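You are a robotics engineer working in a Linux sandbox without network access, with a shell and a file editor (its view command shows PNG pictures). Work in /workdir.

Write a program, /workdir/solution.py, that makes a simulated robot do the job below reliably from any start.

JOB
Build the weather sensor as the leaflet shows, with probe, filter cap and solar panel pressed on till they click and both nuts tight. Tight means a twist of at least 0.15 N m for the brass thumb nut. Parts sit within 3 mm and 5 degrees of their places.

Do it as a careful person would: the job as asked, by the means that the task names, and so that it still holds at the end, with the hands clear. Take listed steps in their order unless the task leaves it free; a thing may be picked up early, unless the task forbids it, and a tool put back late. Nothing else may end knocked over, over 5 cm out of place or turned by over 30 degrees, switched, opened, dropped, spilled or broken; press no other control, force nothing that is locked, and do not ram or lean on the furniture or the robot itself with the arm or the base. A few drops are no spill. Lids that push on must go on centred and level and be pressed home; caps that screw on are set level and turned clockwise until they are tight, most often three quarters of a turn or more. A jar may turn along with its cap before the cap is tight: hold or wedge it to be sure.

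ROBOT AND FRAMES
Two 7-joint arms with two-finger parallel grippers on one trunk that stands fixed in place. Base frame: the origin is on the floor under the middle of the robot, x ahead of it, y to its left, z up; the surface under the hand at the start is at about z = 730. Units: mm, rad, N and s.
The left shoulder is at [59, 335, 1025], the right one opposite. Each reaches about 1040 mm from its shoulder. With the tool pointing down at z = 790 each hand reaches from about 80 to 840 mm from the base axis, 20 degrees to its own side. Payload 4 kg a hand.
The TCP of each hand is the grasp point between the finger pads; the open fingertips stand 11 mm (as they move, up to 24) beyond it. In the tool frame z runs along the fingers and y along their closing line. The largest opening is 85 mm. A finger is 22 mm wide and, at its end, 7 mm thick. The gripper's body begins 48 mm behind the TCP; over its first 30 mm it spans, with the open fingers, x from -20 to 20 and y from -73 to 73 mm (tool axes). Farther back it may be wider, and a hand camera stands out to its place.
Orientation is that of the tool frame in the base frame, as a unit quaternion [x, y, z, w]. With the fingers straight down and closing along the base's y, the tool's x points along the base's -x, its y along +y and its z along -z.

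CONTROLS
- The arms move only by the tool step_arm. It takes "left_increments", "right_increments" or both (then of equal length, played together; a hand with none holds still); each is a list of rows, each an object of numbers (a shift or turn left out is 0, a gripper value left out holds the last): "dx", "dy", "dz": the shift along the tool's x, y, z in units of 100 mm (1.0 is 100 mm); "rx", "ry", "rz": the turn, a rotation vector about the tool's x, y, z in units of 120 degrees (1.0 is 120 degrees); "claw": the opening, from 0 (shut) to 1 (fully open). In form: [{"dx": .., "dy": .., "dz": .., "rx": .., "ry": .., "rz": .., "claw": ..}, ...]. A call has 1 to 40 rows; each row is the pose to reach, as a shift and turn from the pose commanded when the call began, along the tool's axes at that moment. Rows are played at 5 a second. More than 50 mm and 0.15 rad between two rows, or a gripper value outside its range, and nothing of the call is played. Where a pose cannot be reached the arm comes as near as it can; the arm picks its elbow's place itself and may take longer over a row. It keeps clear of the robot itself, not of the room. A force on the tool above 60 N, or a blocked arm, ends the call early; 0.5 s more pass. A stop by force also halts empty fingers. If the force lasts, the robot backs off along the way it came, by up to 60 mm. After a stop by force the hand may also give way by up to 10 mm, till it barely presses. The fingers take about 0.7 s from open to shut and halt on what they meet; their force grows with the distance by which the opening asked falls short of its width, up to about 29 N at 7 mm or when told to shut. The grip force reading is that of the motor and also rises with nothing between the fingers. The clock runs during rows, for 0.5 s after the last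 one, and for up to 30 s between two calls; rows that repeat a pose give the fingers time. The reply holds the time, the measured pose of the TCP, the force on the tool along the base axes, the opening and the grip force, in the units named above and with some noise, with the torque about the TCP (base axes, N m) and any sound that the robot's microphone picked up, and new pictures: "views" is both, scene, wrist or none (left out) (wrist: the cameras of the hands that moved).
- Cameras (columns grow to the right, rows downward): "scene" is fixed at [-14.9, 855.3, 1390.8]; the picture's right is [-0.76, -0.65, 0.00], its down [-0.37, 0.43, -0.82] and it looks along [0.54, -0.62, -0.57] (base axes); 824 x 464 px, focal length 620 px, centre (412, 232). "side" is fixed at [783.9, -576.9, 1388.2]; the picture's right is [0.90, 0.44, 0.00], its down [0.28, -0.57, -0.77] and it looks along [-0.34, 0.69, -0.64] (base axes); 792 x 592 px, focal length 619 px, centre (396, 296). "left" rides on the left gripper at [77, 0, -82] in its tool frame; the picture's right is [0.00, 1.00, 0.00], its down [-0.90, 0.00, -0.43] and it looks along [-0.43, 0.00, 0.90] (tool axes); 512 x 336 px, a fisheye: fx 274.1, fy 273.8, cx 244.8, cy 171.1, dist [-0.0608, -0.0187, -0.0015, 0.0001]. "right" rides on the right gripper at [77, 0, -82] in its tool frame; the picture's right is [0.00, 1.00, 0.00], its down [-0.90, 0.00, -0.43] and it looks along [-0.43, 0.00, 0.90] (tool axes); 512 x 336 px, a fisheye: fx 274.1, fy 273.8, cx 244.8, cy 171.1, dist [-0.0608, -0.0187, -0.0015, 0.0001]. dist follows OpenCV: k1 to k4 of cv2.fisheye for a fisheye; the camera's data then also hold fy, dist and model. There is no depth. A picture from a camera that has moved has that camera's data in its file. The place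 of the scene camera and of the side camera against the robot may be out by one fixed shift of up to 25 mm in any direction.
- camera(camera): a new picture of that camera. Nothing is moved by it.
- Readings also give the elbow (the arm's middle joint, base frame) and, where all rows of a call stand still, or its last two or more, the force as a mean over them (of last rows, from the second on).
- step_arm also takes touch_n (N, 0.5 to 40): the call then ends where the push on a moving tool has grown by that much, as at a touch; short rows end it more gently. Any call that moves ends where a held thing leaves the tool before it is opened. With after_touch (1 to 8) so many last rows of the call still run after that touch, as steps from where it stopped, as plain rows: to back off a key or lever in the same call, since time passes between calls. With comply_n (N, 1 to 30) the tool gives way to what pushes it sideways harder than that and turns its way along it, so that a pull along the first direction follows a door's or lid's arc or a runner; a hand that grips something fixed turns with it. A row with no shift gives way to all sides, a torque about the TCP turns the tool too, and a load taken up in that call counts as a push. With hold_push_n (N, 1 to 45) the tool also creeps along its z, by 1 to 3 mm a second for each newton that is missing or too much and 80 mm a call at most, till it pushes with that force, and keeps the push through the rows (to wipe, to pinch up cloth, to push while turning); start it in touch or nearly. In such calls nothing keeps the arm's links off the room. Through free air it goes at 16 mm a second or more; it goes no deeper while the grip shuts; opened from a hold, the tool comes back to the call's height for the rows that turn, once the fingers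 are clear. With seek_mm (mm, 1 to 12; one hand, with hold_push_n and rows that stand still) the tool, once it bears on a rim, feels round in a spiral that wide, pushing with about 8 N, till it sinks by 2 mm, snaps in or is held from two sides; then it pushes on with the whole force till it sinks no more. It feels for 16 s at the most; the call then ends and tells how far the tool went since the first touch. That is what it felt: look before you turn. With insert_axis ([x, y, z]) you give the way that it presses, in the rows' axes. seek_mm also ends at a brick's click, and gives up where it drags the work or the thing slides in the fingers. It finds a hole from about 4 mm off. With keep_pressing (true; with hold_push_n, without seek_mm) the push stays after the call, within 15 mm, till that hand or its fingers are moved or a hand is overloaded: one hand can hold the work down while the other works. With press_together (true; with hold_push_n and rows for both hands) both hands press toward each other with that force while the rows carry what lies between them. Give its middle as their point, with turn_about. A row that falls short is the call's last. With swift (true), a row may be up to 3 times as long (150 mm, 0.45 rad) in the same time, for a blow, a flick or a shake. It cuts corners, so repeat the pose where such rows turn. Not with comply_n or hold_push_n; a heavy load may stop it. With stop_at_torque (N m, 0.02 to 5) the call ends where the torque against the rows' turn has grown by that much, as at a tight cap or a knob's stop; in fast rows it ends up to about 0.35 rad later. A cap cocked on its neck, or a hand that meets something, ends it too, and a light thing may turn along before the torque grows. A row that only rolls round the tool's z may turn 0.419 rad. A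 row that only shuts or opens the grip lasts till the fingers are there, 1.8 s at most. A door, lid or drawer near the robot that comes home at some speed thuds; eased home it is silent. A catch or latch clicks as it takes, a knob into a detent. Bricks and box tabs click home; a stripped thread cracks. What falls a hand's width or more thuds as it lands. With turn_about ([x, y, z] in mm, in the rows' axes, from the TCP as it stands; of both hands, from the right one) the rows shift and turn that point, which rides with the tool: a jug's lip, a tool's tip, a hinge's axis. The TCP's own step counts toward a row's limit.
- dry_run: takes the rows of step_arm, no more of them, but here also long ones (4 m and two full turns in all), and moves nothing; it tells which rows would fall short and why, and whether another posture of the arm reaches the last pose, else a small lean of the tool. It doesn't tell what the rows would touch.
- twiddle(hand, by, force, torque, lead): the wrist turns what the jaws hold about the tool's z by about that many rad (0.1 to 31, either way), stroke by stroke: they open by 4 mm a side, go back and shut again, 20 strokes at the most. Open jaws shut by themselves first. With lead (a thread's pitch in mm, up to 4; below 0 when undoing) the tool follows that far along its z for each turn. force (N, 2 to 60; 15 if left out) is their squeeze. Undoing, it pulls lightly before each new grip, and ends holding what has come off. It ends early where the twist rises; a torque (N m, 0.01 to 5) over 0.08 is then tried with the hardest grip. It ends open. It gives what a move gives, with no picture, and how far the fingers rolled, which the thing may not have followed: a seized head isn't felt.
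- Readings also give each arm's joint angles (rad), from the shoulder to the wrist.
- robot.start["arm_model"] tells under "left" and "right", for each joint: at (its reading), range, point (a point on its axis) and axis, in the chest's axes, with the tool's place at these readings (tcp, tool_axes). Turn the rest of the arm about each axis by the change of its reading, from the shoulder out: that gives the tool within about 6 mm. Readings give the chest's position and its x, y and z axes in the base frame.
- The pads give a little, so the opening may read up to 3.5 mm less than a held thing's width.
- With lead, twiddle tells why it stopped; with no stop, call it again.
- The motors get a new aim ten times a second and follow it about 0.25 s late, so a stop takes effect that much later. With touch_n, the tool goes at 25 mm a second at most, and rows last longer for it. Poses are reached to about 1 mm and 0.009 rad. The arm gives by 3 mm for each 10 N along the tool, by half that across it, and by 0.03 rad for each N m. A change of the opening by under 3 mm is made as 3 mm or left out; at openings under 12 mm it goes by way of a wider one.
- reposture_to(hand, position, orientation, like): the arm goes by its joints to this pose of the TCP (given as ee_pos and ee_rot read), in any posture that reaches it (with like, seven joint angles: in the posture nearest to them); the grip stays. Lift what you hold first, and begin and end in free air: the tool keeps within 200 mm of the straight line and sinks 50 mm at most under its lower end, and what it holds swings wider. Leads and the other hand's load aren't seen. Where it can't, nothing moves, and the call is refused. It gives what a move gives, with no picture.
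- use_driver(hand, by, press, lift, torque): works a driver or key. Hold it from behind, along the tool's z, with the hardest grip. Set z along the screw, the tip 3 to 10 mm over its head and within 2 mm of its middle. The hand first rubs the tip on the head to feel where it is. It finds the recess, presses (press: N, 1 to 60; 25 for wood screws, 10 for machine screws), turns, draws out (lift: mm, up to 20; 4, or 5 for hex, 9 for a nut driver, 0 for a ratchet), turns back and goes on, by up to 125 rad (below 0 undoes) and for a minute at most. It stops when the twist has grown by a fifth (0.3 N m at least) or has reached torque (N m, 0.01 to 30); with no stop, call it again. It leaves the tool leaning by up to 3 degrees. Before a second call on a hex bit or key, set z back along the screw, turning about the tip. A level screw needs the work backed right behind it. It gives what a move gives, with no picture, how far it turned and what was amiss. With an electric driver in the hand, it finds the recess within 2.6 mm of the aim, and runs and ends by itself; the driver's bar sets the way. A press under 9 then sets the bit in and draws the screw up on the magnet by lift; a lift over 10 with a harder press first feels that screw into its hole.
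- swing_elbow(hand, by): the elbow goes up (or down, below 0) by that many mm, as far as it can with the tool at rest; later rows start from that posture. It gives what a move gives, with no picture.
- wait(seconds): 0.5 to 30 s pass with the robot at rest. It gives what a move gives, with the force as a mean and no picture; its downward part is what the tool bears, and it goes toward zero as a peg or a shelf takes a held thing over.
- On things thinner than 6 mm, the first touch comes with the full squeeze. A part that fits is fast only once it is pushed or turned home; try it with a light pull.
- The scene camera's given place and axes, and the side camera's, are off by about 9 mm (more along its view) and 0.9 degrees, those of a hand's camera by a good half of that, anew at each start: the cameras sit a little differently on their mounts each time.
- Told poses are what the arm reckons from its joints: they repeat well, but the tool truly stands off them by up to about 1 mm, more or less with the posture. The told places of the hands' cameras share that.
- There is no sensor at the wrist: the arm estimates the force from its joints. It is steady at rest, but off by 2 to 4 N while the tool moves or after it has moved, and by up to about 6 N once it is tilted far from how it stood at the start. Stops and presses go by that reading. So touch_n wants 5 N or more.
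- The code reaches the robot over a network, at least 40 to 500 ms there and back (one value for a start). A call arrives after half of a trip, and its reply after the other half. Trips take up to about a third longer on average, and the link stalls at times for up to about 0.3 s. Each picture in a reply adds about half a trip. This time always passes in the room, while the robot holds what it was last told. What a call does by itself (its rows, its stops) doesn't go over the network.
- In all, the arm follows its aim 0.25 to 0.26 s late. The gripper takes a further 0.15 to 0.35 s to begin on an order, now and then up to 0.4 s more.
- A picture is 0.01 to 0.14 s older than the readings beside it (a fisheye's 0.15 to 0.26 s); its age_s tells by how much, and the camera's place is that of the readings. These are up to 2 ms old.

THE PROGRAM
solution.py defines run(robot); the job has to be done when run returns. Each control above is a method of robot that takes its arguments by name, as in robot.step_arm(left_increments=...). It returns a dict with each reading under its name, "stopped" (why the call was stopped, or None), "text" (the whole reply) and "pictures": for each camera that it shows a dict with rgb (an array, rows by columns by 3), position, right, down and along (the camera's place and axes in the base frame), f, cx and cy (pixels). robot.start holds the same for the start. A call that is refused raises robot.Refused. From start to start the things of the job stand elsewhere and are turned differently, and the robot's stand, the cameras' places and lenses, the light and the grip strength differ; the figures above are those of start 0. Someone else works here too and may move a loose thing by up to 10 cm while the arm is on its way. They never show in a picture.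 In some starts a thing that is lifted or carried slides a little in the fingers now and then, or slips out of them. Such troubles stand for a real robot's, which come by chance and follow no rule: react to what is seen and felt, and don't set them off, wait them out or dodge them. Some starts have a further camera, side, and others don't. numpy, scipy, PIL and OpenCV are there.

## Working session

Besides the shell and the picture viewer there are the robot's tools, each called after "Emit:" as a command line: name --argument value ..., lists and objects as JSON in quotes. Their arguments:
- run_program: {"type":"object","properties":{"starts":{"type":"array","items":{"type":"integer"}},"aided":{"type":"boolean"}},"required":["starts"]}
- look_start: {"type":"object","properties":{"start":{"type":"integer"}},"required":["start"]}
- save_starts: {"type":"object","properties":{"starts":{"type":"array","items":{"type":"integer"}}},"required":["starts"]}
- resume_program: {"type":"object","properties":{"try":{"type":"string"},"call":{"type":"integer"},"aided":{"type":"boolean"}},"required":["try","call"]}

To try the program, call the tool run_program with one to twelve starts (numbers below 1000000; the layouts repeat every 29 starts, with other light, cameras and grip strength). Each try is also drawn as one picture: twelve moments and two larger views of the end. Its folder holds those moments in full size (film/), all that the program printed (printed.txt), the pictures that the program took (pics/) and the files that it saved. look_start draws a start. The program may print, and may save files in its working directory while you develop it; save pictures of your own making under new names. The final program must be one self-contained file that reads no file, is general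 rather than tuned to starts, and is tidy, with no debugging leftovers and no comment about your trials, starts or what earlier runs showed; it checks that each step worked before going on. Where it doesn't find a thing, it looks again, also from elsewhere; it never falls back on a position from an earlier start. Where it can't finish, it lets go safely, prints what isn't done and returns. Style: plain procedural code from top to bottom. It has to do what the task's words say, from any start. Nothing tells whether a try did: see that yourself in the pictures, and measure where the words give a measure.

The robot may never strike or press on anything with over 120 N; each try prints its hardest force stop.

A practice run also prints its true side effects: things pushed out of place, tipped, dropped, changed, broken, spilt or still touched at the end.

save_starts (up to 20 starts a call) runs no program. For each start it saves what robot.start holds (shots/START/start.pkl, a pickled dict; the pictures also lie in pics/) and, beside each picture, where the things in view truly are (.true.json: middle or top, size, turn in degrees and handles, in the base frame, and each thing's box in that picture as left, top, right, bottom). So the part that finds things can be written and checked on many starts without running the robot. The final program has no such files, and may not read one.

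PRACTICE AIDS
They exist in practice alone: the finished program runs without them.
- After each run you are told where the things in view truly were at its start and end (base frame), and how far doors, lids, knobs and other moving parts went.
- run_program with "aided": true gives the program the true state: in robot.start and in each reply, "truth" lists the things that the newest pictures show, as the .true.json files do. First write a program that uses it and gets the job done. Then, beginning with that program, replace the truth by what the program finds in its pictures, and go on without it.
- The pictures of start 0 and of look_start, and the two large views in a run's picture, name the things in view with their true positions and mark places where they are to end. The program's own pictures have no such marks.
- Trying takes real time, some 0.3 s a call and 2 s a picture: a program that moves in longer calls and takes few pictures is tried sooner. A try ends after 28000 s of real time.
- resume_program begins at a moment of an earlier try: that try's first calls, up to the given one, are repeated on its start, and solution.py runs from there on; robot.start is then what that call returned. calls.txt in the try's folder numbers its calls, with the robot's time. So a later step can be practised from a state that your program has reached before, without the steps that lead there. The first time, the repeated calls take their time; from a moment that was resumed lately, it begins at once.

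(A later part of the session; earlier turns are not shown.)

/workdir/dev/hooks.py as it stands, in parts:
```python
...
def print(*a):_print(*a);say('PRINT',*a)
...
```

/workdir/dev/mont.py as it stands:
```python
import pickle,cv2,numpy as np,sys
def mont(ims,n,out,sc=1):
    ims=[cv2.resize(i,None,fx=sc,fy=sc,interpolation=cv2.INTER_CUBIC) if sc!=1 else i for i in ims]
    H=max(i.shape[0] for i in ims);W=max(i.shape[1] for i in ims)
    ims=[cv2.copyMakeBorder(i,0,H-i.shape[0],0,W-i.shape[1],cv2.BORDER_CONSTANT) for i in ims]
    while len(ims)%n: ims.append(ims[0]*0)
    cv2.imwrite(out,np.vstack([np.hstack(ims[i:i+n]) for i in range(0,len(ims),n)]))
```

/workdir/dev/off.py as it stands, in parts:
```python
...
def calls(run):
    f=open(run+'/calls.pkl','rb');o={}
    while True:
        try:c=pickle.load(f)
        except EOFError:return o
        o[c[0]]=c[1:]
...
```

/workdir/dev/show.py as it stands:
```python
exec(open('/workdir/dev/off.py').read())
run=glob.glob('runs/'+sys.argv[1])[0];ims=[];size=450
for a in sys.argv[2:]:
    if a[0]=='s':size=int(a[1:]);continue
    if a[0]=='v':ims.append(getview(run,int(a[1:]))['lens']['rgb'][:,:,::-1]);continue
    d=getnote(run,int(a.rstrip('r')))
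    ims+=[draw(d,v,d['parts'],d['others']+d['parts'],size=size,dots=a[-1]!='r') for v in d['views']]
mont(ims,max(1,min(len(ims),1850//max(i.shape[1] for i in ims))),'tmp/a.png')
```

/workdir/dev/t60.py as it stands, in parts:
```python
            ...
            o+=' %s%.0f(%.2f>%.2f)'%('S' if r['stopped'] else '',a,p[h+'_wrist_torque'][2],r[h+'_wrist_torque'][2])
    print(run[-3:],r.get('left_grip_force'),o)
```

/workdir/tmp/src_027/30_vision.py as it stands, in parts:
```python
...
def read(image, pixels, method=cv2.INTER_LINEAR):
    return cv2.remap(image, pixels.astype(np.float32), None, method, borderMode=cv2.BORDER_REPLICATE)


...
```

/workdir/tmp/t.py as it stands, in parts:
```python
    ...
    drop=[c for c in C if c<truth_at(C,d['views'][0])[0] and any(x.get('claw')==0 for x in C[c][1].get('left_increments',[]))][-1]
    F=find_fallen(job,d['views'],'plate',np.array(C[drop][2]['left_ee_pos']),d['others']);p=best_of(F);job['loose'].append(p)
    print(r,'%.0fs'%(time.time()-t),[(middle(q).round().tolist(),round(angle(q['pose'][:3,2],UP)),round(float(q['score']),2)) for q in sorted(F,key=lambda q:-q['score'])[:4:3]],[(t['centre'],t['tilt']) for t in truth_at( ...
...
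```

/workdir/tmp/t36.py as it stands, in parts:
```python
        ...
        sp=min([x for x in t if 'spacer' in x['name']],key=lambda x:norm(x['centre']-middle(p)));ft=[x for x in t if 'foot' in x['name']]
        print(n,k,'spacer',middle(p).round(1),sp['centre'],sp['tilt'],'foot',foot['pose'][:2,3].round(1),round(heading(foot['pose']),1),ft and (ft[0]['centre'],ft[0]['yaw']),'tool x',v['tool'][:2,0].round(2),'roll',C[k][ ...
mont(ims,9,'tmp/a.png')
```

```bash
cd /workdir && grep -n -B14 -A6 "steps farther" runs/027_start169/log.txt | cut -c1-220 | head -90
```

```text
8-   ! 53 step_arm t176.9 STOP stopped in row 3 (left hand): the held thing left the tool; the commanded pose is now the measured one F [1.6, -0.6, -1.6] T [0.07, 0.27, -0.01] op 0.0
9-PRINT Trying again: a move was stopped: stopped in row 3 (left hand): the held thing left the tool; the commanded pose is now the measured one.
10-  foot 0.70 2 0.1 -0.1 0 0 0 0.1 n4
11-  on seat 0.13 0 -0.4 0.2 -0.3 0.3 0 n5
12-  on seat 0.13 0 -0.4 0.2 -0.3 0.3 0 n6
13-  search probe [([547.0, 258.0, 754.0], 71, 0.49), ([547.0, 258.0, 754.0], 74, 0.47)] n7
14-  search probe [([547.0, 258.0, 754.0], 70, 0.51), ([547.0, 258.0, 753.0], 74, 0.48)] n8
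15-  PLAN probe [547. 258. 754.] tilt 70 left stand lean 60 cost 9.3
16-  inspect probe 0.39 0.2 1.1 0.7 0.8 -0.4 -74.6 n9
17-  grasp 15.8 0.3 -0.2 0.5 0.3 0 -0.2
18-   ! 75 reposture_to REFUSED it found no way there; nothing moved
19-   ! 76 reposture_to REFUSED it found no way there; nothing moved
20-   ! 77 reposture_to REFUSED it found no way there; nothing moved
21-   ! 79 step_arm t324.6  left hand out of reach, approached as far as the arm can: row 5 (row 5: the arm would meet the robot's body; short by 18.0 mm and 0.0 rad) F [2.0, -3.3, 1.4] T [0.31, 0.48, 0.18] op 15.8
22:   ! 79 step_arm REFUSED row 1 steps farther than a row can; nothing moved
23:PRINT Trying again: row 1 steps farther than a row can; nothing moved.
24-   ! 82 step_arm t332.6  left hand out of reach, approached as far as the arm can: row 5 (row 5: the arm would meet the robot's body; short by 21.0 mm and 0.0 rad) F [0.0, -3.6, 3.4] T [0.36, 0.55, 0.25] op 15.8
25:   ! 82 step_arm REFUSED row 1 steps farther than a row can; nothing moved
26:PRINT Trying again: row 1 steps farther than a row can; nothing moved.
27-   ! 85 step_arm t339.6  left hand out of reach, approached as far as the arm can: row 5 (row 5: the arm would meet the robot's body; short by 20.0 mm and 0.0 rad) F [0.8, -3.1, 2.3] T [0.22, 0.47, 0.1] op 15.8
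28:   ! 85 step_arm REFUSED row 1 steps farther than a row can; nothing moved
29:PRINT Trying again: row 1 steps farther than a row can; nothing moved.
30-   ! 87 reposture_to REFUSED it found no way there; nothing moved
31-   ! 91 step_arm t364.6 STOP stopped in row 11 (left hand): the force on the tool changed by as much as was asked; the commanded pose now lies on the row's line, as far along as the tool got F [1.7, -1.6, -0.7] T [-0.
32-  set down 1.8 0 -0.6 0 0 0
33-  PLAN probe [546.  -5. 763.] tilt 0 left seat lean 0 cost 1.7
34-  inspect probe 0.49 -0.8 -0.1 0 0 0 87.5 n10
35-  PLAN probe [545.  -6. 763.] tilt 0 left seat lean 0 cost 3.3
```

```bash
cd /workdir && cat dev/off.py | head -80; sed -n 70,95p runs/027_start169/calls.txt | cut -c1-250
```

```text
import os;os.environ['OPENBLAS_NUM_THREADS']='1'
import glob,pickle,time,sys
exec(''.join(open(f).read() for f in sorted(glob.glob('/workdir/src/*.py'))))
cv2.setNumThreads(1)
sys.path.insert(0,'/workdir/dev')
from mont import mont
np.set_printoptions(suppress=True,linewidth=200)
KIND={'shield foot':'foot','louvre plate':'plate','shield roof':'roof','humidity probe':'probe','filter cap':'cap','louvre spacer':'spacer','brass thumb nut':'nut','solar panel':'panel'}
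def load_run(run):
    L=pickle.load(open(run+'/log.pkl','rb'));st=L[0][2]
    job=dict(mount={},reply=st)
    for h in HANDS:
        c=st['pictures'][h];U,_,V=np.linalg.svd(np.c_[c['right'],c['down'],c['along']])
        job['mount'][h]=inv(tool_pose(job,h))@frame(c['position'],U@V)
    views=[dict(make_view(h,r['pictures'][h],tool_pose(dict(reply=m),h),m[h+'_opening']),tag=tag) for tag,h,r,m in L[1:] if tag!='hand']
    return job,views,st
def true_parts(st):
    return [dict(kind=KIND[t['name']],pose=shift(*t['centre'][:2],BOARD_Z if t['foot_top_z'][0]>735 else TABLE_Z)@turn('z',t['yaw'])) for t in st['truth'] if t['tilt']==0]
def draw(job,view,parts,others=None,size=None,pad=12,sc=2,dots=True):
    U=[]
    for p in parts:
        e=visible_edges(job,view,p,[o for o in (parts if others is None else others) if o is not p])
        U.append(project(view,carry(inv(camera(job,view))@p['pose'],e[:,:3])))
    U=np.vstack(U);x0=y0=0;im=view['lens']['rgb'][:,:,::-1]
    if size and len(U):
        c=(U.min(0)+U.max(0))/2;r=np.ptp(U,axis=0).max()/2+pad
        x0,y0=np.maximum(c-r,0).astype(int);x1,y1=(c+r).astype(int);im=im[y0:y1,x0:x1];sc=size/(2*r+1)
    im=cv2.resize(np.ascontiguousarray(im),None,fx=sc,fy=sc,interpolation=cv2.INTER_CUBIC)
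    for p in U if dots else (): cv2.circle(im,tuple((((p-[x0,y0]+.5)*sc-.5)*16).astype(int)),14,(0,0,255),-1,cv2.LINE_AA,4)
    return im
def loadc(run):
    job,views,st=load_run(run);c=pickle.load(open(run+'/cal.pkl','rb'));job.update(c);return job,views,st
def crop(job,v,at,r,size=110,im=None):
    L=carry(inv(camera(job,v)),np.array(at,float));u=project(v,L);s=size/(2*r*274/norm(L))
    M=np.array([[s,0,size/2-s*u[0]],[0,s,size/2-s*u[1]]])
    return cv2.warpAffine(np.ascontiguousarray(v['lens']['rgb'][:,:,::-1]) if im is None else im,M,(size,size),flags=cv2.INTER_CUBIC)
def getview(run,i):
    h,p,t,o=pickle.load(open('%s/v%03d.pkl'%(run,i),'rb'));return dict(make_view(h,p,t,o),id=i)
def getnote(run,n):
    d=pickle.load(open('%s/n%03d.pkl'%(run,n),'rb'));d['views']=[dict(getview(run,v['id']),load=v['load']) for v in d['views']];return d
def getjob(run,k): return pickle.load(open('%s/job%02d.pkl'%(run,k),'rb'))[1]
def note(*a):pass
def delta(a,b):return ' '.join('%.1f'%x for x in to_step(inv(a)@b)*[1,1,1,57.3,57.3,57.3])
def stock(job):return ''
def calls(run):
    f=open(run+'/calls.pkl','rb');o={}
    while True:
        try:c=pickle.load(f)
        except EOFError:return o
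        o[c[0]]=c[1:]
def notes(pattern,*words):
    for f in sorted(glob.glob('/workdir/runs/'+pattern+'/n[0-9]*.pkl')):
        d=pickle.load(open(f,'rb'))
        if all(w in [t for t in d['text'] if isinstance(t,str)]+[p['kind'] for p in d['parts']] for w in words):
            run,n=os.path.dirname(f),int(os.path.basename(f)[1:-4]);yield os.path.basename(run),n,getnote(run,n)
def truth_at(C,view):
    for n,(name,k,r) in C.items():
        if k.get('views') and norm(tool_pose(dict(reply=r),view['hand'])-view['tool'])<1e-6:return n,r.get('truth',[])
_getnote=getnote
def getnote(run,n):
    d=_getnote(run,n)
    for p in d['others']:
        if p['kind'] in('board','foot'):d.setdefault(p['kind'],p)
    return d
70 303.1 s step_arm
71 304.5 s step_arm
72 307.3 s step_arm
73 309.1 s step_arm
74 310.5 s step_arm
75 311.9 s step_arm
76 315.2 s reposture_to
77 317.3 s reposture_to
78 322.9 s step_arm
79 324.6 s step_arm
80 326.7 s wait
81 330.8 s step_arm
82 332.6 s step_arm
83 334.7 s wait
84 337.8 s step_arm
85 339.6 s step_arm
86 341.6 s wait
87 344.9 s step_arm
88 354.8 s reposture_to
89 359.4 s reposture_to
90 361.5 s step_arm
91 364.6 s step_arm
92 366.2 s step_arm
93 367.6 s step_arm
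94 370.5 s step_arm
95 378.3 s reposture_to
```

```bash
cd /workdir && grep -n -A70 "INJECT.*roof\|DROP.*roof" runs/027_start169/log.txt | cut -c1-200 | head -110; ls runs/027_start169 | head -80 | tr '\n' ' '
```

```text
200:DROP roof 70
201:PRINT Trying again: DROP roof 70.
202-  foot 0.20 6 2.8 -4.3 0 0 0 -0.2 n75
203-  on seat 0.09 0 0.2 2.4 0.7 0 0.2 n76
204-  on seat 0.09 0 0.2 2.4 0.7 0 0.2 n77
205-  search roof [([637.0, 176.0, 792.0], 138, 0.77), ([637.0, 176.0, 792.0], 138, 0.77)] n78
206-  PLAN roof [637. 176. 792.] tilt 138 left lie lean 131 cost 17.9
207-  inspect roof 0.72 0.2 -0.2 -0.2 0.1 -0.2 -0.1 n79
208-  grasp 0.0 -0.5 0.3 0.9 0 -0.2 -0.2
209-PRINT Trying again: the fingers shut to 0 mm on the roof.
210-  foot again 0.36 0.4 0.8 0 0.2 0 0.2 n80
211-  foot again 0.40 0.1 0.5 0.1 0 0 0.1 n81
212-  foot 0.36 6 0.3 0.5 0 0 0 0.1 n82
213-  tips True 0.45 -0.5 0.7 0 0 0 -2.2
214-  on seat 0.09 -0.1 0.5 -0.5 0.6 -0.3 -0.2 n83
215-  on seat 0.09 -0.1 0.5 -0.5 0.6 -0.3 -0.2 n84
216-  search roof [([645.0, 180.0, 793.0], 129, 0.64), ([645.0, 180.0, 793.0], 129, 0.64)] n85
217-  PLAN roof [645. 180. 793.] tilt 129 left lie lean 131 cost 15.4
218-  inspect roof 0.82 0.2 0.2 0.3 -0.6 -0.1 0.1 n86
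219-  grasp 0.0 0.3 0.4 0.4 -0.2 0 -0.2
220-PRINT Trying again: the fingers shut to 0 mm on the roof.
221-  foot again 0.34 0.2 0.3 -0.2 0.2 0 0 n87
222-  foot again 0.39 -0.3 0 0 0 0.1 0.1 n88
223-  foot 0.35 6 0.1 0 0 0 0 -0.1 n89
224-  tips True 0.44 -0.3 -0.4 0 0 0 -0.8
225-  on seat 0.08 -0.1 0 2.7 0 0 0.1 n90
226-  on seat 0.08 -0.1 0 2.7 0 0 0.1 n91
227-  search roof [([639.0, 177.0, 791.0], 139, 0.76), ([639.0, 177.0, 791.0], 139, 0.76)] n92
228-  PLAN roof [639. 177. 791.] tilt 139 left lie lean 131 cost 24.2
229-  inspect roof 0.76 0.4 0 -0.3 0.2 0 0 n93
230-  grasp 0.0 -0.1 -0.4 0.1 -0.1 0.1 0.2
231-PRINT Trying again: the fingers shut to 0 mm on the roof.
232-  foot again 0.38 0.1 0.2 -0.2 0.2 0 0.1 n94
233-  foot again 0.41 -0.2 0 0 0 0 0.1 n95
234-  foot 0.37 6 -0.3 -0.1 0 0 0 0.1 n96
235-  tips True 0.47 -0.6 0.5 0 0 0 -2.1
236-  on seat 0.08 0 0.3 -0.5 0.7 -0.2 -0.3 n97
237-  on seat 0.08 0 0.3 -0.5 0.7 -0.2 -0.3 n98
238-  search roof [([646.0, 180.0, 793.0], 130, 0.64), ([646.0, 180.0, 793.0], 130, 0.64)] n99
239-  PLAN roof [646. 180. 793.] tilt 130 left lie lean 131 cost 18.0
240-  inspect roof 0.80 -0.5 0.1 1.3 -0.5 -1.6 0.4 n100
241-  grasp 0.0 -0.3 0.3 0.7 0.2 -0.1 -0.3
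242-PRINT Trying again: the fingers shut to 0 mm on the roof.
243-  foot again 0.35 0.3 0.2 -0.2 0.2 0 0.1 n101
244-  foot again 0.40 0.2 0 -0.1 0 0.1 0.1 n102
245-  foot 0.35 6 0.1 0.2 0 0 0 0 n103
246-  tips True 0.42 -0.5 -0.2 0 0 0 -1.1
247-  on seat 0.08 -0.2 0.8 -0.8 0.9 0.1 -0.3 n104
248-  on seat 0.08 -0.2 0.8 -0.8 0.9 0.1 -0.3 n105
249-  search roof [([640.0, 177.0, 791.0], 139, 0.74), ([640.0, 177.0, 791.0], 139, 0.74)] n106
250-  PLAN roof [640. 177. 791.] tilt 139 left lie lean 131 cost 24.1
251-  inspect roof 0.75 -0.1 -0.2 0.2 0.2 -0.1 0.2 n107
252-  grasp 0.0 -0.3 0 0.7 0 0 0.1
253-PRINT Trying again: the fingers shut to 0 mm on the roof.
254-  foot again 0.38 0 0 0 0.2 0 0.1 n108
255-  foot again 0.41 0 0 0 0.1 0 0 n109
256-TIME UP
257-END riders 11 t 1722.7 real 3621
calls.pkl calls.txt film film.png job00.pkl job01.pkl job02.pkl job03.pkl job04.pkl job05.pkl job06.pkl job07.pkl job08.pkl job09.pkl job10.pkl job11.pkl log.txt n001.pkl n002.pkl n003.pkl n004.pkl n005.pkl n006.pkl n007.pkl n008.pkl n009.pkl n010.pkl n011.pkl n012.pkl n013.pkl n014.pkl n015.pkl n016.pkl n017.pkl n018.pkl n019.pkl n020.pkl n021.pkl n022.pkl n023.pkl n024.pkl n025.pkl n026.pkl n027.pkl n028.pkl n029.pkl n030.pkl n031.pkl n032.pkl n033.pkl n034.pkl n035.pkl n036.pkl n037.pkl n038.pkl n039.pkl n040.pkl n041.pkl n042.pkl n043.pkl n044.pkl n045.pkl n046.pkl n047.pkl n048.pkl n049.pkl n050.pkl n051.pkl n052.pkl n053.pkl n054.pkl n055.pkl n056.pkl n057.pkl n058.pkl n059.pkl n060.pkl n061.pkl n062.pkl n063.pkl 
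```

```bash
cd /workdir && grep -A4 "lean 131" runs/0*/log.txt | grep -v inspect | cut -c1-200 | head -70
```

```text
runs/026_start159/log.txt:  PLAN plate [565. 349. 752.] tilt 180 left lie lean 131 cost 21.0
runs/026_start159/log.txt-  grasp 4.0 -0.3 -0.4 0.1 -0.1 0 -0.1
runs/026_start159/log.txt-   ! 161 step_arm t420.4 STOP stopped in row 11 (left hand): the force on the tool changed by as much as was asked; the commanded pose now lies on the row's line, as far alon
runs/026_start159/log.txt-  set down 0 -1.3 -0.7 0.1 0 0
--
runs/026_start159/log.txt:  PLAN plate [591. 478. 752.] tilt 180 left lie lean 131 cost 23.6
runs/026_start159/log.txt-  grasp 4.0 0.3 0.2 0.1 0 0.3 -0.1
runs/026_start159/log.txt-   ! 179 reposture_to REFUSED it found no way there; nothing moved
runs/026_start159/log.txt-   ! 179 reposture_to REFUSED it found no way there; nothing moved
--
runs/026_start159/log.txt:  PLAN plate [583. 538. 755.] tilt 174 left lie lean 131 cost 21.8
runs/026_start159/log.txt-  grasp 4.0 0.2 0.1 0.8 0.2 0 -0.2
runs/026_start159/log.txt-   ! 207 step_arm t597.9 STOP stopped in row 11 (left hand): the force on the tool changed by as much as was asked; the commanded pose now lies on the row's line, as far alon
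runs/026_start159/log.txt-  set down -0.2 -1.5 -1.2 0.2 0.2 0
--
runs/026_start160/log.txt:  PLAN plate [559. 268. 752.] tilt 180 left lie lean 131 cost 21.1
runs/026_start160/log.txt-  grasp 4.0 -0.1 0.1 -0.2 0 0.1 0
runs/026_start160/log.txt-   ! 113 step_arm t335.8 STOP stopped in row 11 (left hand): the force on the tool changed by as much as was asked; the commanded pose now lies on the row's line, as far alon
runs/026_start160/log.txt-  set down 0.1 -0.9 -1.2 0.3 0 -0.1
--
runs/026_start167/log.txt:  PLAN plate [602. 283. 752.] tilt 180 left lie lean 131 cost 21.1
runs/026_start167/log.txt-  grasp 4.1 0.1 0 0.3 0 0 0.1
runs/026_start167/log.txt-   ! 108 step_arm t344.2 STOP stopped in row 3 (left hand): the held thing left the tool; the commanded pose is now the measured one F [-1.7, -0.7, -1.1] T [-0.01, -0.15, 0.3
runs/026_start167/log.txt-PRINT Trying again: a move was stopped: stopped in row 3 (left hand): the held thing left the tool; the commanded pose is now the measured one.
--
runs/026_start167/log.txt:  PLAN plate [601. 299. 752.] tilt 180 left lie lean 131 cost 22.2
runs/026_start167/log.txt-  grasp 4.1 0.2 -0.1 0.6 -0.2 -0.1 -0.1
runs/026_start167/log.txt-  set down 0.5 0.8 -0.4 0.2 -0.1 -0.1
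runs/026_start167/log.txt-  search plate [([623.0, 395.0, 752.0], 180, 0.98), ([623.0, 395.0, 752.0], 180, 0.98)] n22
runs/026_start167/log.txt:  PLAN plate [623. 395. 752.] tilt 180 left lie lean 131 cost 22.1
runs/026_start167/log.txt-  grasp 4.1 0.2 -0.1 0 -0.1 -0.1 0.1
runs/026_start167/log.txt-  set down 0.1 -1.3 -0.2 -0.3 0 -0.1
runs/026_start167/log.txt-  search plate [([642.0, 303.0, 752.0], 180, 0.99), ([642.0, 303.0, 752.0], 180, 0.99)] n24
runs/026_start167/log.txt:  PLAN plate [642. 303. 752.] tilt 180 left lie lean 131 cost 21.7
runs/026_start167/log.txt-  grasp 4.1 -0.4 0.4 0.5 0 -0.2 -0.1
runs/026_start167/log.txt-   ! 170 step_arm t615.4 STOP stopped in row 11 (left hand): the force on the tool changed by as much as was asked; the commanded pose now lies on the row's line, as far alon
runs/026_start167/log.txt-  set down 0.2 -0.9 -1.5 0.3 -0.1 0
--
runs/027_start159/log.txt:  PLAN plate [549. 351. 752.] tilt 180 left lie lean 131 cost 21.1
runs/027_start159/log.txt-  grasp 4.0 0.2 0.3 0 0.1 -0.1 0.3
runs/027_start159/log.txt-   ! 169 step_arm t440.9 STOP stopped in row 11 (left hand): the force on the tool changed by as much as was asked; the commanded pose now lies on the row's line, as far alon
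runs/027_start159/log.txt-  set down 0.7 -0.9 -1.2 0.2 -0.1 -0.2
--
runs/027_start160/log.txt:  PLAN plate [567. 267. 752.] tilt 180 left lie lean 131 cost 21.0
runs/027_start160/log.txt-  grasp 4.0 0 0.8 0.1 0 0.1 -0.2
runs/027_start160/log.txt-   ! 118 step_arm t349.8 STOP stopped in row 11 (left hand): the force on the tool changed by as much as was asked; the commanded pose now lies on the row's line, as far alon
runs/027_start160/log.txt-  set down 0.2 -1.4 -0.9 0.1 0 -0.1
--
runs/027_start169/log.txt:  PLAN roof [637. 176. 792.] tilt 138 left lie lean 131 cost 17.9
runs/027_start169/log.txt-  grasp 0.0 -0.5 0.3 0.9 0 -0.2 -0.2
runs/027_start169/log.txt-PRINT Trying again: the fingers shut to 0 mm on the roof.
runs/027_start169/log.txt-  foot again 0.36 0.4 0.8 0 0.2 0 0.2 n80
--
runs/027_start169/log.txt:  PLAN roof [645. 180. 793.] tilt 129 left lie lean 131 cost 15.4
runs/027_start169/log.txt-  grasp 0.0 0.3 0.4 0.4 -0.2 0 -0.2
runs/027_start169/log.txt-PRINT Trying again: the fingers shut to 0 mm on the roof.
runs/027_start169/log.txt-  foot again 0.34 0.2 0.3 -0.2 0.2 0 0 n87
--
runs/027_start169/log.txt:  PLAN roof [639. 177. 791.] tilt 139 left lie lean 131 cost 24.2
runs/027_start169/log.txt-  grasp 0.0 -0.1 -0.4 0.1 -0.1 0.1 0.2
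runs/027_start169/log.txt-PRINT Trying again: the fingers shut to 0 mm on the roof.
runs/027_start169/log.txt-  foot again 0.38 0.1 0.2 -0.2 0.2 0 0.1 n94
--
runs/027_start169/log.txt:  PLAN roof [646. 180. 793.] tilt 130 left lie lean 131 cost 18.0
runs/027_start169/log.txt-  grasp 0.0 -0.3 0.3 0.7 0.2 -0.1 -0.3
runs/027_start169/log.txt-PRINT Trying again: the fingers shut to 0 mm on the roof.
runs/027_start169/log.txt-  foot again 0.35 0.3 0.2 -0.2 0.2 0 0.1 n101
--
runs/027_start169/log.txt:  PLAN roof [640. 177. 791.] tilt 139 left lie lean 131 cost 24.1
runs/027_start169/log.txt-  grasp 0.0 -0.3 0 0.7 0 0 0.1
```

```bash
cd /workdir && cat > dev/t70.py <<'E'
exec(open('/workdir/dev/off.py').read())
C=calls('runs/027_start169')
for n in range(72,90):
    if n in C:
        name,k,r=C[n]
        print(n,name,{a:b for a,b in k.items() if 'incre' not in a}, r.get('left_ee_pos') if isinstance(r,dict) else r, r.get('left_joint angles') if isinstance(r,dict) else '')
for n,(name,k,r) in C.items():
    if isinstance(r,dict) and r.get('left_opening',9)<1: print(n,name,r['left_opening'],r['left_grip_force'],r['text'][:200].replace('\n',' '))
E
python dev/t70.py; python dev/show.py runs/027_start169 79
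```

```text
72 step_arm {'touch_n': 9} [552.4, 262.0, 779.3] [0.072, 0.846, 0.007, 1.497, -0.14, 0.946, -0.581]
73 step_arm {} [552.5, 262.0, 779.7] [0.072, 0.846, 0.007, 1.497, -0.14, 0.946, -0.581]
74 step_arm {} [552.5, 261.9, 835.1] [0.075, 0.759, 0.014, 1.461, -0.133, 1.068, -0.597]
75 step_arm {} [552.2, 261.7, 918.1] [0.08, 0.654, 0.021, 1.363, -0.126, 1.271, -0.621]
76 reposture_to {'hand': 'left', 'position': [538.8202446853215, 128.4764535539435, 915.0], 'orientation': [0.9721153177916902, -0.23450332388851342, -1.218159675083054e-17, -1.0963005739656954e-17], 'like': [0.3983716885035782, 0.6088843109891905, 0.0, 1.442246426249645, 4.385515730033861e-17, 1.090461916350958, 0.07504353858575835]} [538.7, 128.5, 915.0] [0.391, 0.607, -0.005, 1.447, 0.0, 1.084, 0.073]
77 reposture_to {'hand': 'left', 'position': [552.3770266051926, 261.68747029597466, 915.0], 'orientation': [0.9943393467109364, -0.10625094626622568, -5.693435739416707e-17, -1.989168527152107e-18], 'like': [0.13786023056005312, 0.5619818028691299, 0.0, 1.5286758292231664, -1.4275140118285616e-18, 1.0509350214974973, 0.07504353858575838]} [552.0, 262.1, 915.0] [0.138, 0.559, 0.007, 1.534, -0.007, 1.045, 0.082]
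78 step_arm {} [525.2, -4.5, 992.8] [1.874, 1.339, 1.827, 2.03, -1.538, 0.672, 0.332]
79 step_arm {} [524.6, -4.5, 852.6] [1.861, 1.613, 1.595, 2.094, -1.955, 0.609, 0.419]
80 wait {'seconds': 1} [524.7, -4.6, 852.9] [1.861, 1.611, 1.595, 2.094, -1.953, 0.609, 0.417]
81 step_arm {} [525.1, -3.8, 992.5] [1.869, 1.349, 1.84, 2.032, -1.546, 0.691, 0.34]
82 step_arm {} [525.0, -4.5, 854.6] [1.861, 1.632, 1.62, 2.093, -1.937, 0.635, 0.393]
83 wait {'seconds': 1} [525.2, -4.7, 855.0] [1.861, 1.63, 1.62, 2.093, -1.936, 0.635, 0.393]
84 step_arm {} [525.5, -4.5, 992.7] [1.871, 1.339, 1.831, 2.028, -1.536, 0.679, 0.333]
85 step_arm {} [525.5, -4.7, 854.2] [1.862, 1.625, 1.609, 2.091, -1.939, 0.621, 0.396]
86 wait {'seconds': 1} [525.6, -4.9, 854.6] [1.861, 1.623, 1.609, 2.091, -1.937, 0.621, 0.394]
87 step_arm {} [525.7, -4.2, 992.9] [1.873, 1.339, 1.827, 2.03, -1.536, 0.672, 0.33]
88 reposture_to {'hand': 'left', 'position': [540.5643716826397, 4.04841987012102, 915.0], 'orientation': [-0.6303220451342841, 0.7763337680519464, 5.4276263324255725e-17, -7.989485385928857e-18], 'like': [0.5959915560422081, 0.7465522254553301, 0.0, 1.1782245067692751, 9.024651076799648e-18, 1.2168159213651881, 1.1816651576816486]} [540.5, 4.0, 915.4] [0.59, 0.745, -0.01, 1.18, 0.01, 1.215, 1.176]
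89 reposture_to {'hand': 'left', 'position': [555.6287433652794, 12.796839740242039, 992.438686652664], 'orientation': [-0.4329532963535132, 0.7498971065887102, -0.2501028651907587, -0.43319086962894376], 'like': [0.13420013511144233, 0.9590071295729495, 0.0, 1.0007123684460326, -0.9386340623153732, 1.6859115350848168, 2.1028840639066995]} [555.6, 12.9, 992.4] [0.113, 0.96, -0.042, 1.002, -0.909, 1.67, 2.094]
53 step_arm 0.0 25.9 time: 176.9 left_ee_pos: [614.0, 235.1, 905.5] left_ee_rot: [-0.703, 0.711, -0.002, -0.005] left_force: [1.6, -0.6, -1.6] left_wrist_torque: [0.07, 0.27, -0.01] left_opening: 0.0 left_grip_force: 25.9
54 wait 0.0 26.2 time: 178.7 left_ee_pos: [614.0, 235.1, 905.5] left_ee_rot: [-0.703, 0.711, -0.002, -0.005] left_force: [1.9, 0.2, -1.5] left_mean force: [1.86, 0.21, -1.5] left_wrist_torque: [-0.03, 0.34, -0.02] lef
55 reposture_to 0.0 26.4 time: 185.8 left_ee_pos: [613.9, 235.4, 915.2] left_ee_rot: [0.965, 0.26, 0.0, 0.003] left_force: [1.6, -0.2, -0.7] left_wrist_torque: [0.0, 0.2, -0.06] left_opening: 0.0 left_grip_force: 26.4 left_jo
304 step_arm 0.0 25.8 time: 835.0 left_ee_pos: [700.7, 85.6, 778.8] left_ee_rot: [0.709, -0.705, -0.002, -0.001] left_force: [1.7, -0.4, -1.0] left_mean force: [1.64, -0.41, -1.02] left_wrist_torque: [0.0, 0.34, -0.02] lef
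338 step_arm 0.0 26.1 time: 913.9 left_ee_pos: [648.5, 175.4, 914.8] left_ee_rot: [-0.706, 0.708, -0.003, 0.001] left_force: [2.5, -1.2, -1.2] left_mean force: [2.51, -1.15, -1.19] left_wrist_torque: [0.31, 0.41, -0.12] le
339 wait 0.0 26.6 time: 915.7 left_ee_pos: [648.5, 175.4, 914.8] left_ee_rot: [-0.706, 0.708, -0.003, 0.001] left_force: [2.5, -1.1, -1.2] left_mean force: [2.53, -1.12, -1.18] left_wrist_torque: [0.29, 0.42, -0.14] le
340 reposture_to 0.0 26.9 time: 922.5 left_ee_pos: [613.7, 235.9, 915.2] left_ee_rot: [0.965, 0.261, 0.001, 0.002] left_force: [1.9, -0.5, 0.0] left_wrist_torque: [0.18, 0.21, -0.14] left_opening: 0.0 left_grip_force: 26.9 lef
355 step_arm 0.0 28.4 time: 1016.2 left_ee_pos: [592.5, 157.9, 847.0] left_ee_rot: [-0.661, 0.722, 0.052, 0.197] left_force: [1.3, -1.7, -0.5] left_mean force: [1.32, -1.63, -0.47] left_wrist_torque: [0.3, 0.17, 0.02] left
381 step_arm 0.0 28.6 time: 1173.1 left_ee_pos: [659.8, 206.5, 860.1] left_ee_rot: [0.994, -0.082, -0.071, -0.026] left_force: [0.0, 0.7, -1.0] left_mean force: [-0.03, 0.7, -1.06] left_wrist_torque: [0.0, 0.04, 0.0] left_
407 step_arm 0.0 28.8 time: 1333.2 left_ee_pos: [583.9, 158.1, 836.1] left_ee_rot: [-0.587, 0.749, 0.042, 0.305] left_force: [1.3, -0.5, -0.3] left_mean force: [1.28, -0.44, -0.28] left_wrist_torque: [0.06, 0.21, -0.03] le
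433 step_arm 0.0 28.6 time: 1501.9 left_ee_pos: [660.0, 206.9, 860.3] left_ee_rot: [0.994, -0.08, -0.071, -0.029] left_force: [1.2, 0.0, -2.1] left_mean force: [1.15, -0.08, -2.13] left_wrist_torque: [0.01, 0.32, 0.06] lef
459 step_arm 0.0 28.7 time: 1673.0 left_ee_pos: [583.3, 159.0, 834.6] left_ee_rot: [-0.581, 0.749, 0.038, 0.315] left_force: [2.5, 0.0, 1.4] left_mean force: [2.55, -0.05, 1.42] left_wrist_torque: [-0.1, 0.42, 0.13] left_oTraceback (most recent call last):
  File "/workdir/dev/show.py", line 2, in <module>
    run=glob.glob('runs/'+sys.argv[1])[0];ims=[];size=450
        ~~~~~~~~~~~~~~~~~~~~~~~~~~~~~~^^^
IndexError: list index out of range
```

```bash
cd /workdir && cat dev/show.py; python dev/show.py 027_start169 79 86; cat > dev/t70.py <<'E'
exec(open('/workdir/dev/off.py').read())
C=calls('runs/027_start169')
for n in list(range(350,358))+list(range(378,384)):
    name,k,r=C[n]
    print(n,name,{a:b for a,b in k.items() if 'incre' not in a and a not in('like','orientation')}, r.get('left_ee_pos'),r['left_opening'],r['left_grip_force'],r['left_force'],r['stopped'],[ (t['name'],t['centre'],t['tilt'],t['yaw']) for t in r.get('truth',[]) if 'roof' in t['name']] if k.get('views') else '')
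C=calls('runs/027_start160')
for n,(name,k,r) in C.items():
    if isinstance(r,dict) and r.get('left_opening',9)<5: print(n,name,r['left_opening'],r['left_grip_force'])
E
python dev/t70.py
```

```text
exec(open('/workdir/dev/off.py').read())
run=glob.glob('runs/'+sys.argv[1])[0];ims=[];size=450
for a in sys.argv[2:]:
    if a[0]=='s':size=int(a[1:]);continue
    if a[0]=='v':ims.append(getview(run,int(a[1:]))['lens']['rgb'][:,:,::-1]);continue
    d=getnote(run,int(a.rstrip('r')))
    ims+=[draw(d,v,d['parts'],d['others']+d['parts'],size=size,dots=a[-1]!='r') for v in d['views']]
mont(ims,max(1,min(len(ims),1850//max(i.shape[1] for i in ims))),'tmp/a.png')
350 reposture_to {'hand': 'left', 'position': [592.5435154652051, 157.77193577272553, 927.4351389403474]} [592.4, 157.6, 927.2] 85.1 0.0 [1.7, -0.6, 0.2] None 
351 step_arm {'views': 'wrist'} [592.5, 158.3, 903.1] 15.5 0.1 [0.5, -0.9, 1.6] None [('shield roof', [651.0, 169.0, 808.0], 42, -93.0)]
352 step_arm {} [590.0, 153.1, 906.5] 15.5 0.0 [-0.3, -0.7, 0.1] None 
353 step_arm {'touch_n': 9} [589.9, 153.4, 859.1] 15.5 0.1 [0.9, -0.4, -0.4] None 
354 step_arm {'touch_n': 9} [592.6, 158.3, 846.7] 15.5 0.0 [1.4, -1.6, -0.5] None 
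355 step_arm {} [592.5, 157.9, 847.0] 0.0 28.4 [1.3, -1.7, -0.5] None 
356 step_arm {} [592.6, 157.9, 847.1] 9.9 0.0 [1.4, -1.6, -0.4] None 
357 step_arm {} [592.9, 157.9, 927.9] 9.9 0.0 [-0.2, -1.7, -0.1] None 
378 step_arm {} [661.0, 205.6, 920.5] 15.5 0.1 [0.8, 0.5, -2.4] None 
379 step_arm {'touch_n': 9} [661.0, 205.8, 872.8] 15.5 0.0 [1.4, 0.4, -1.3] None 
380 step_arm {'touch_n': 9} [659.7, 206.4, 860.1] 15.5 0.0 [-0.1, 0.7, -1.1] None 
381 step_arm {} [659.8, 206.5, 860.1] 0.0 28.6 [0.0, 0.7, -1.0] None 
382 step_arm {} [659.8, 206.5, 860.1] 9.9 0.0 [0.0, 0.7, -1.0] None 
383 step_arm {} [659.1, 206.8, 916.4] 9.9 0.1 [1.0, -0.2, -2.6] None 
96 step_arm 0.0 24.5
97 wait 0.0 24.6
98 reposture_to 0.0 24.2
113 step_arm 4.0 26.1
114 step_arm 4.0 26.2
115 step_arm 4.0 26.1
116 reposture_to 4.0 26.8
117 step_arm 4.0 26.2
118 step_arm 4.0 26.1
292 step_arm 0.0 22.9
293 wait 0.0 23.0
294 reposture_to 0.0 22.2
```

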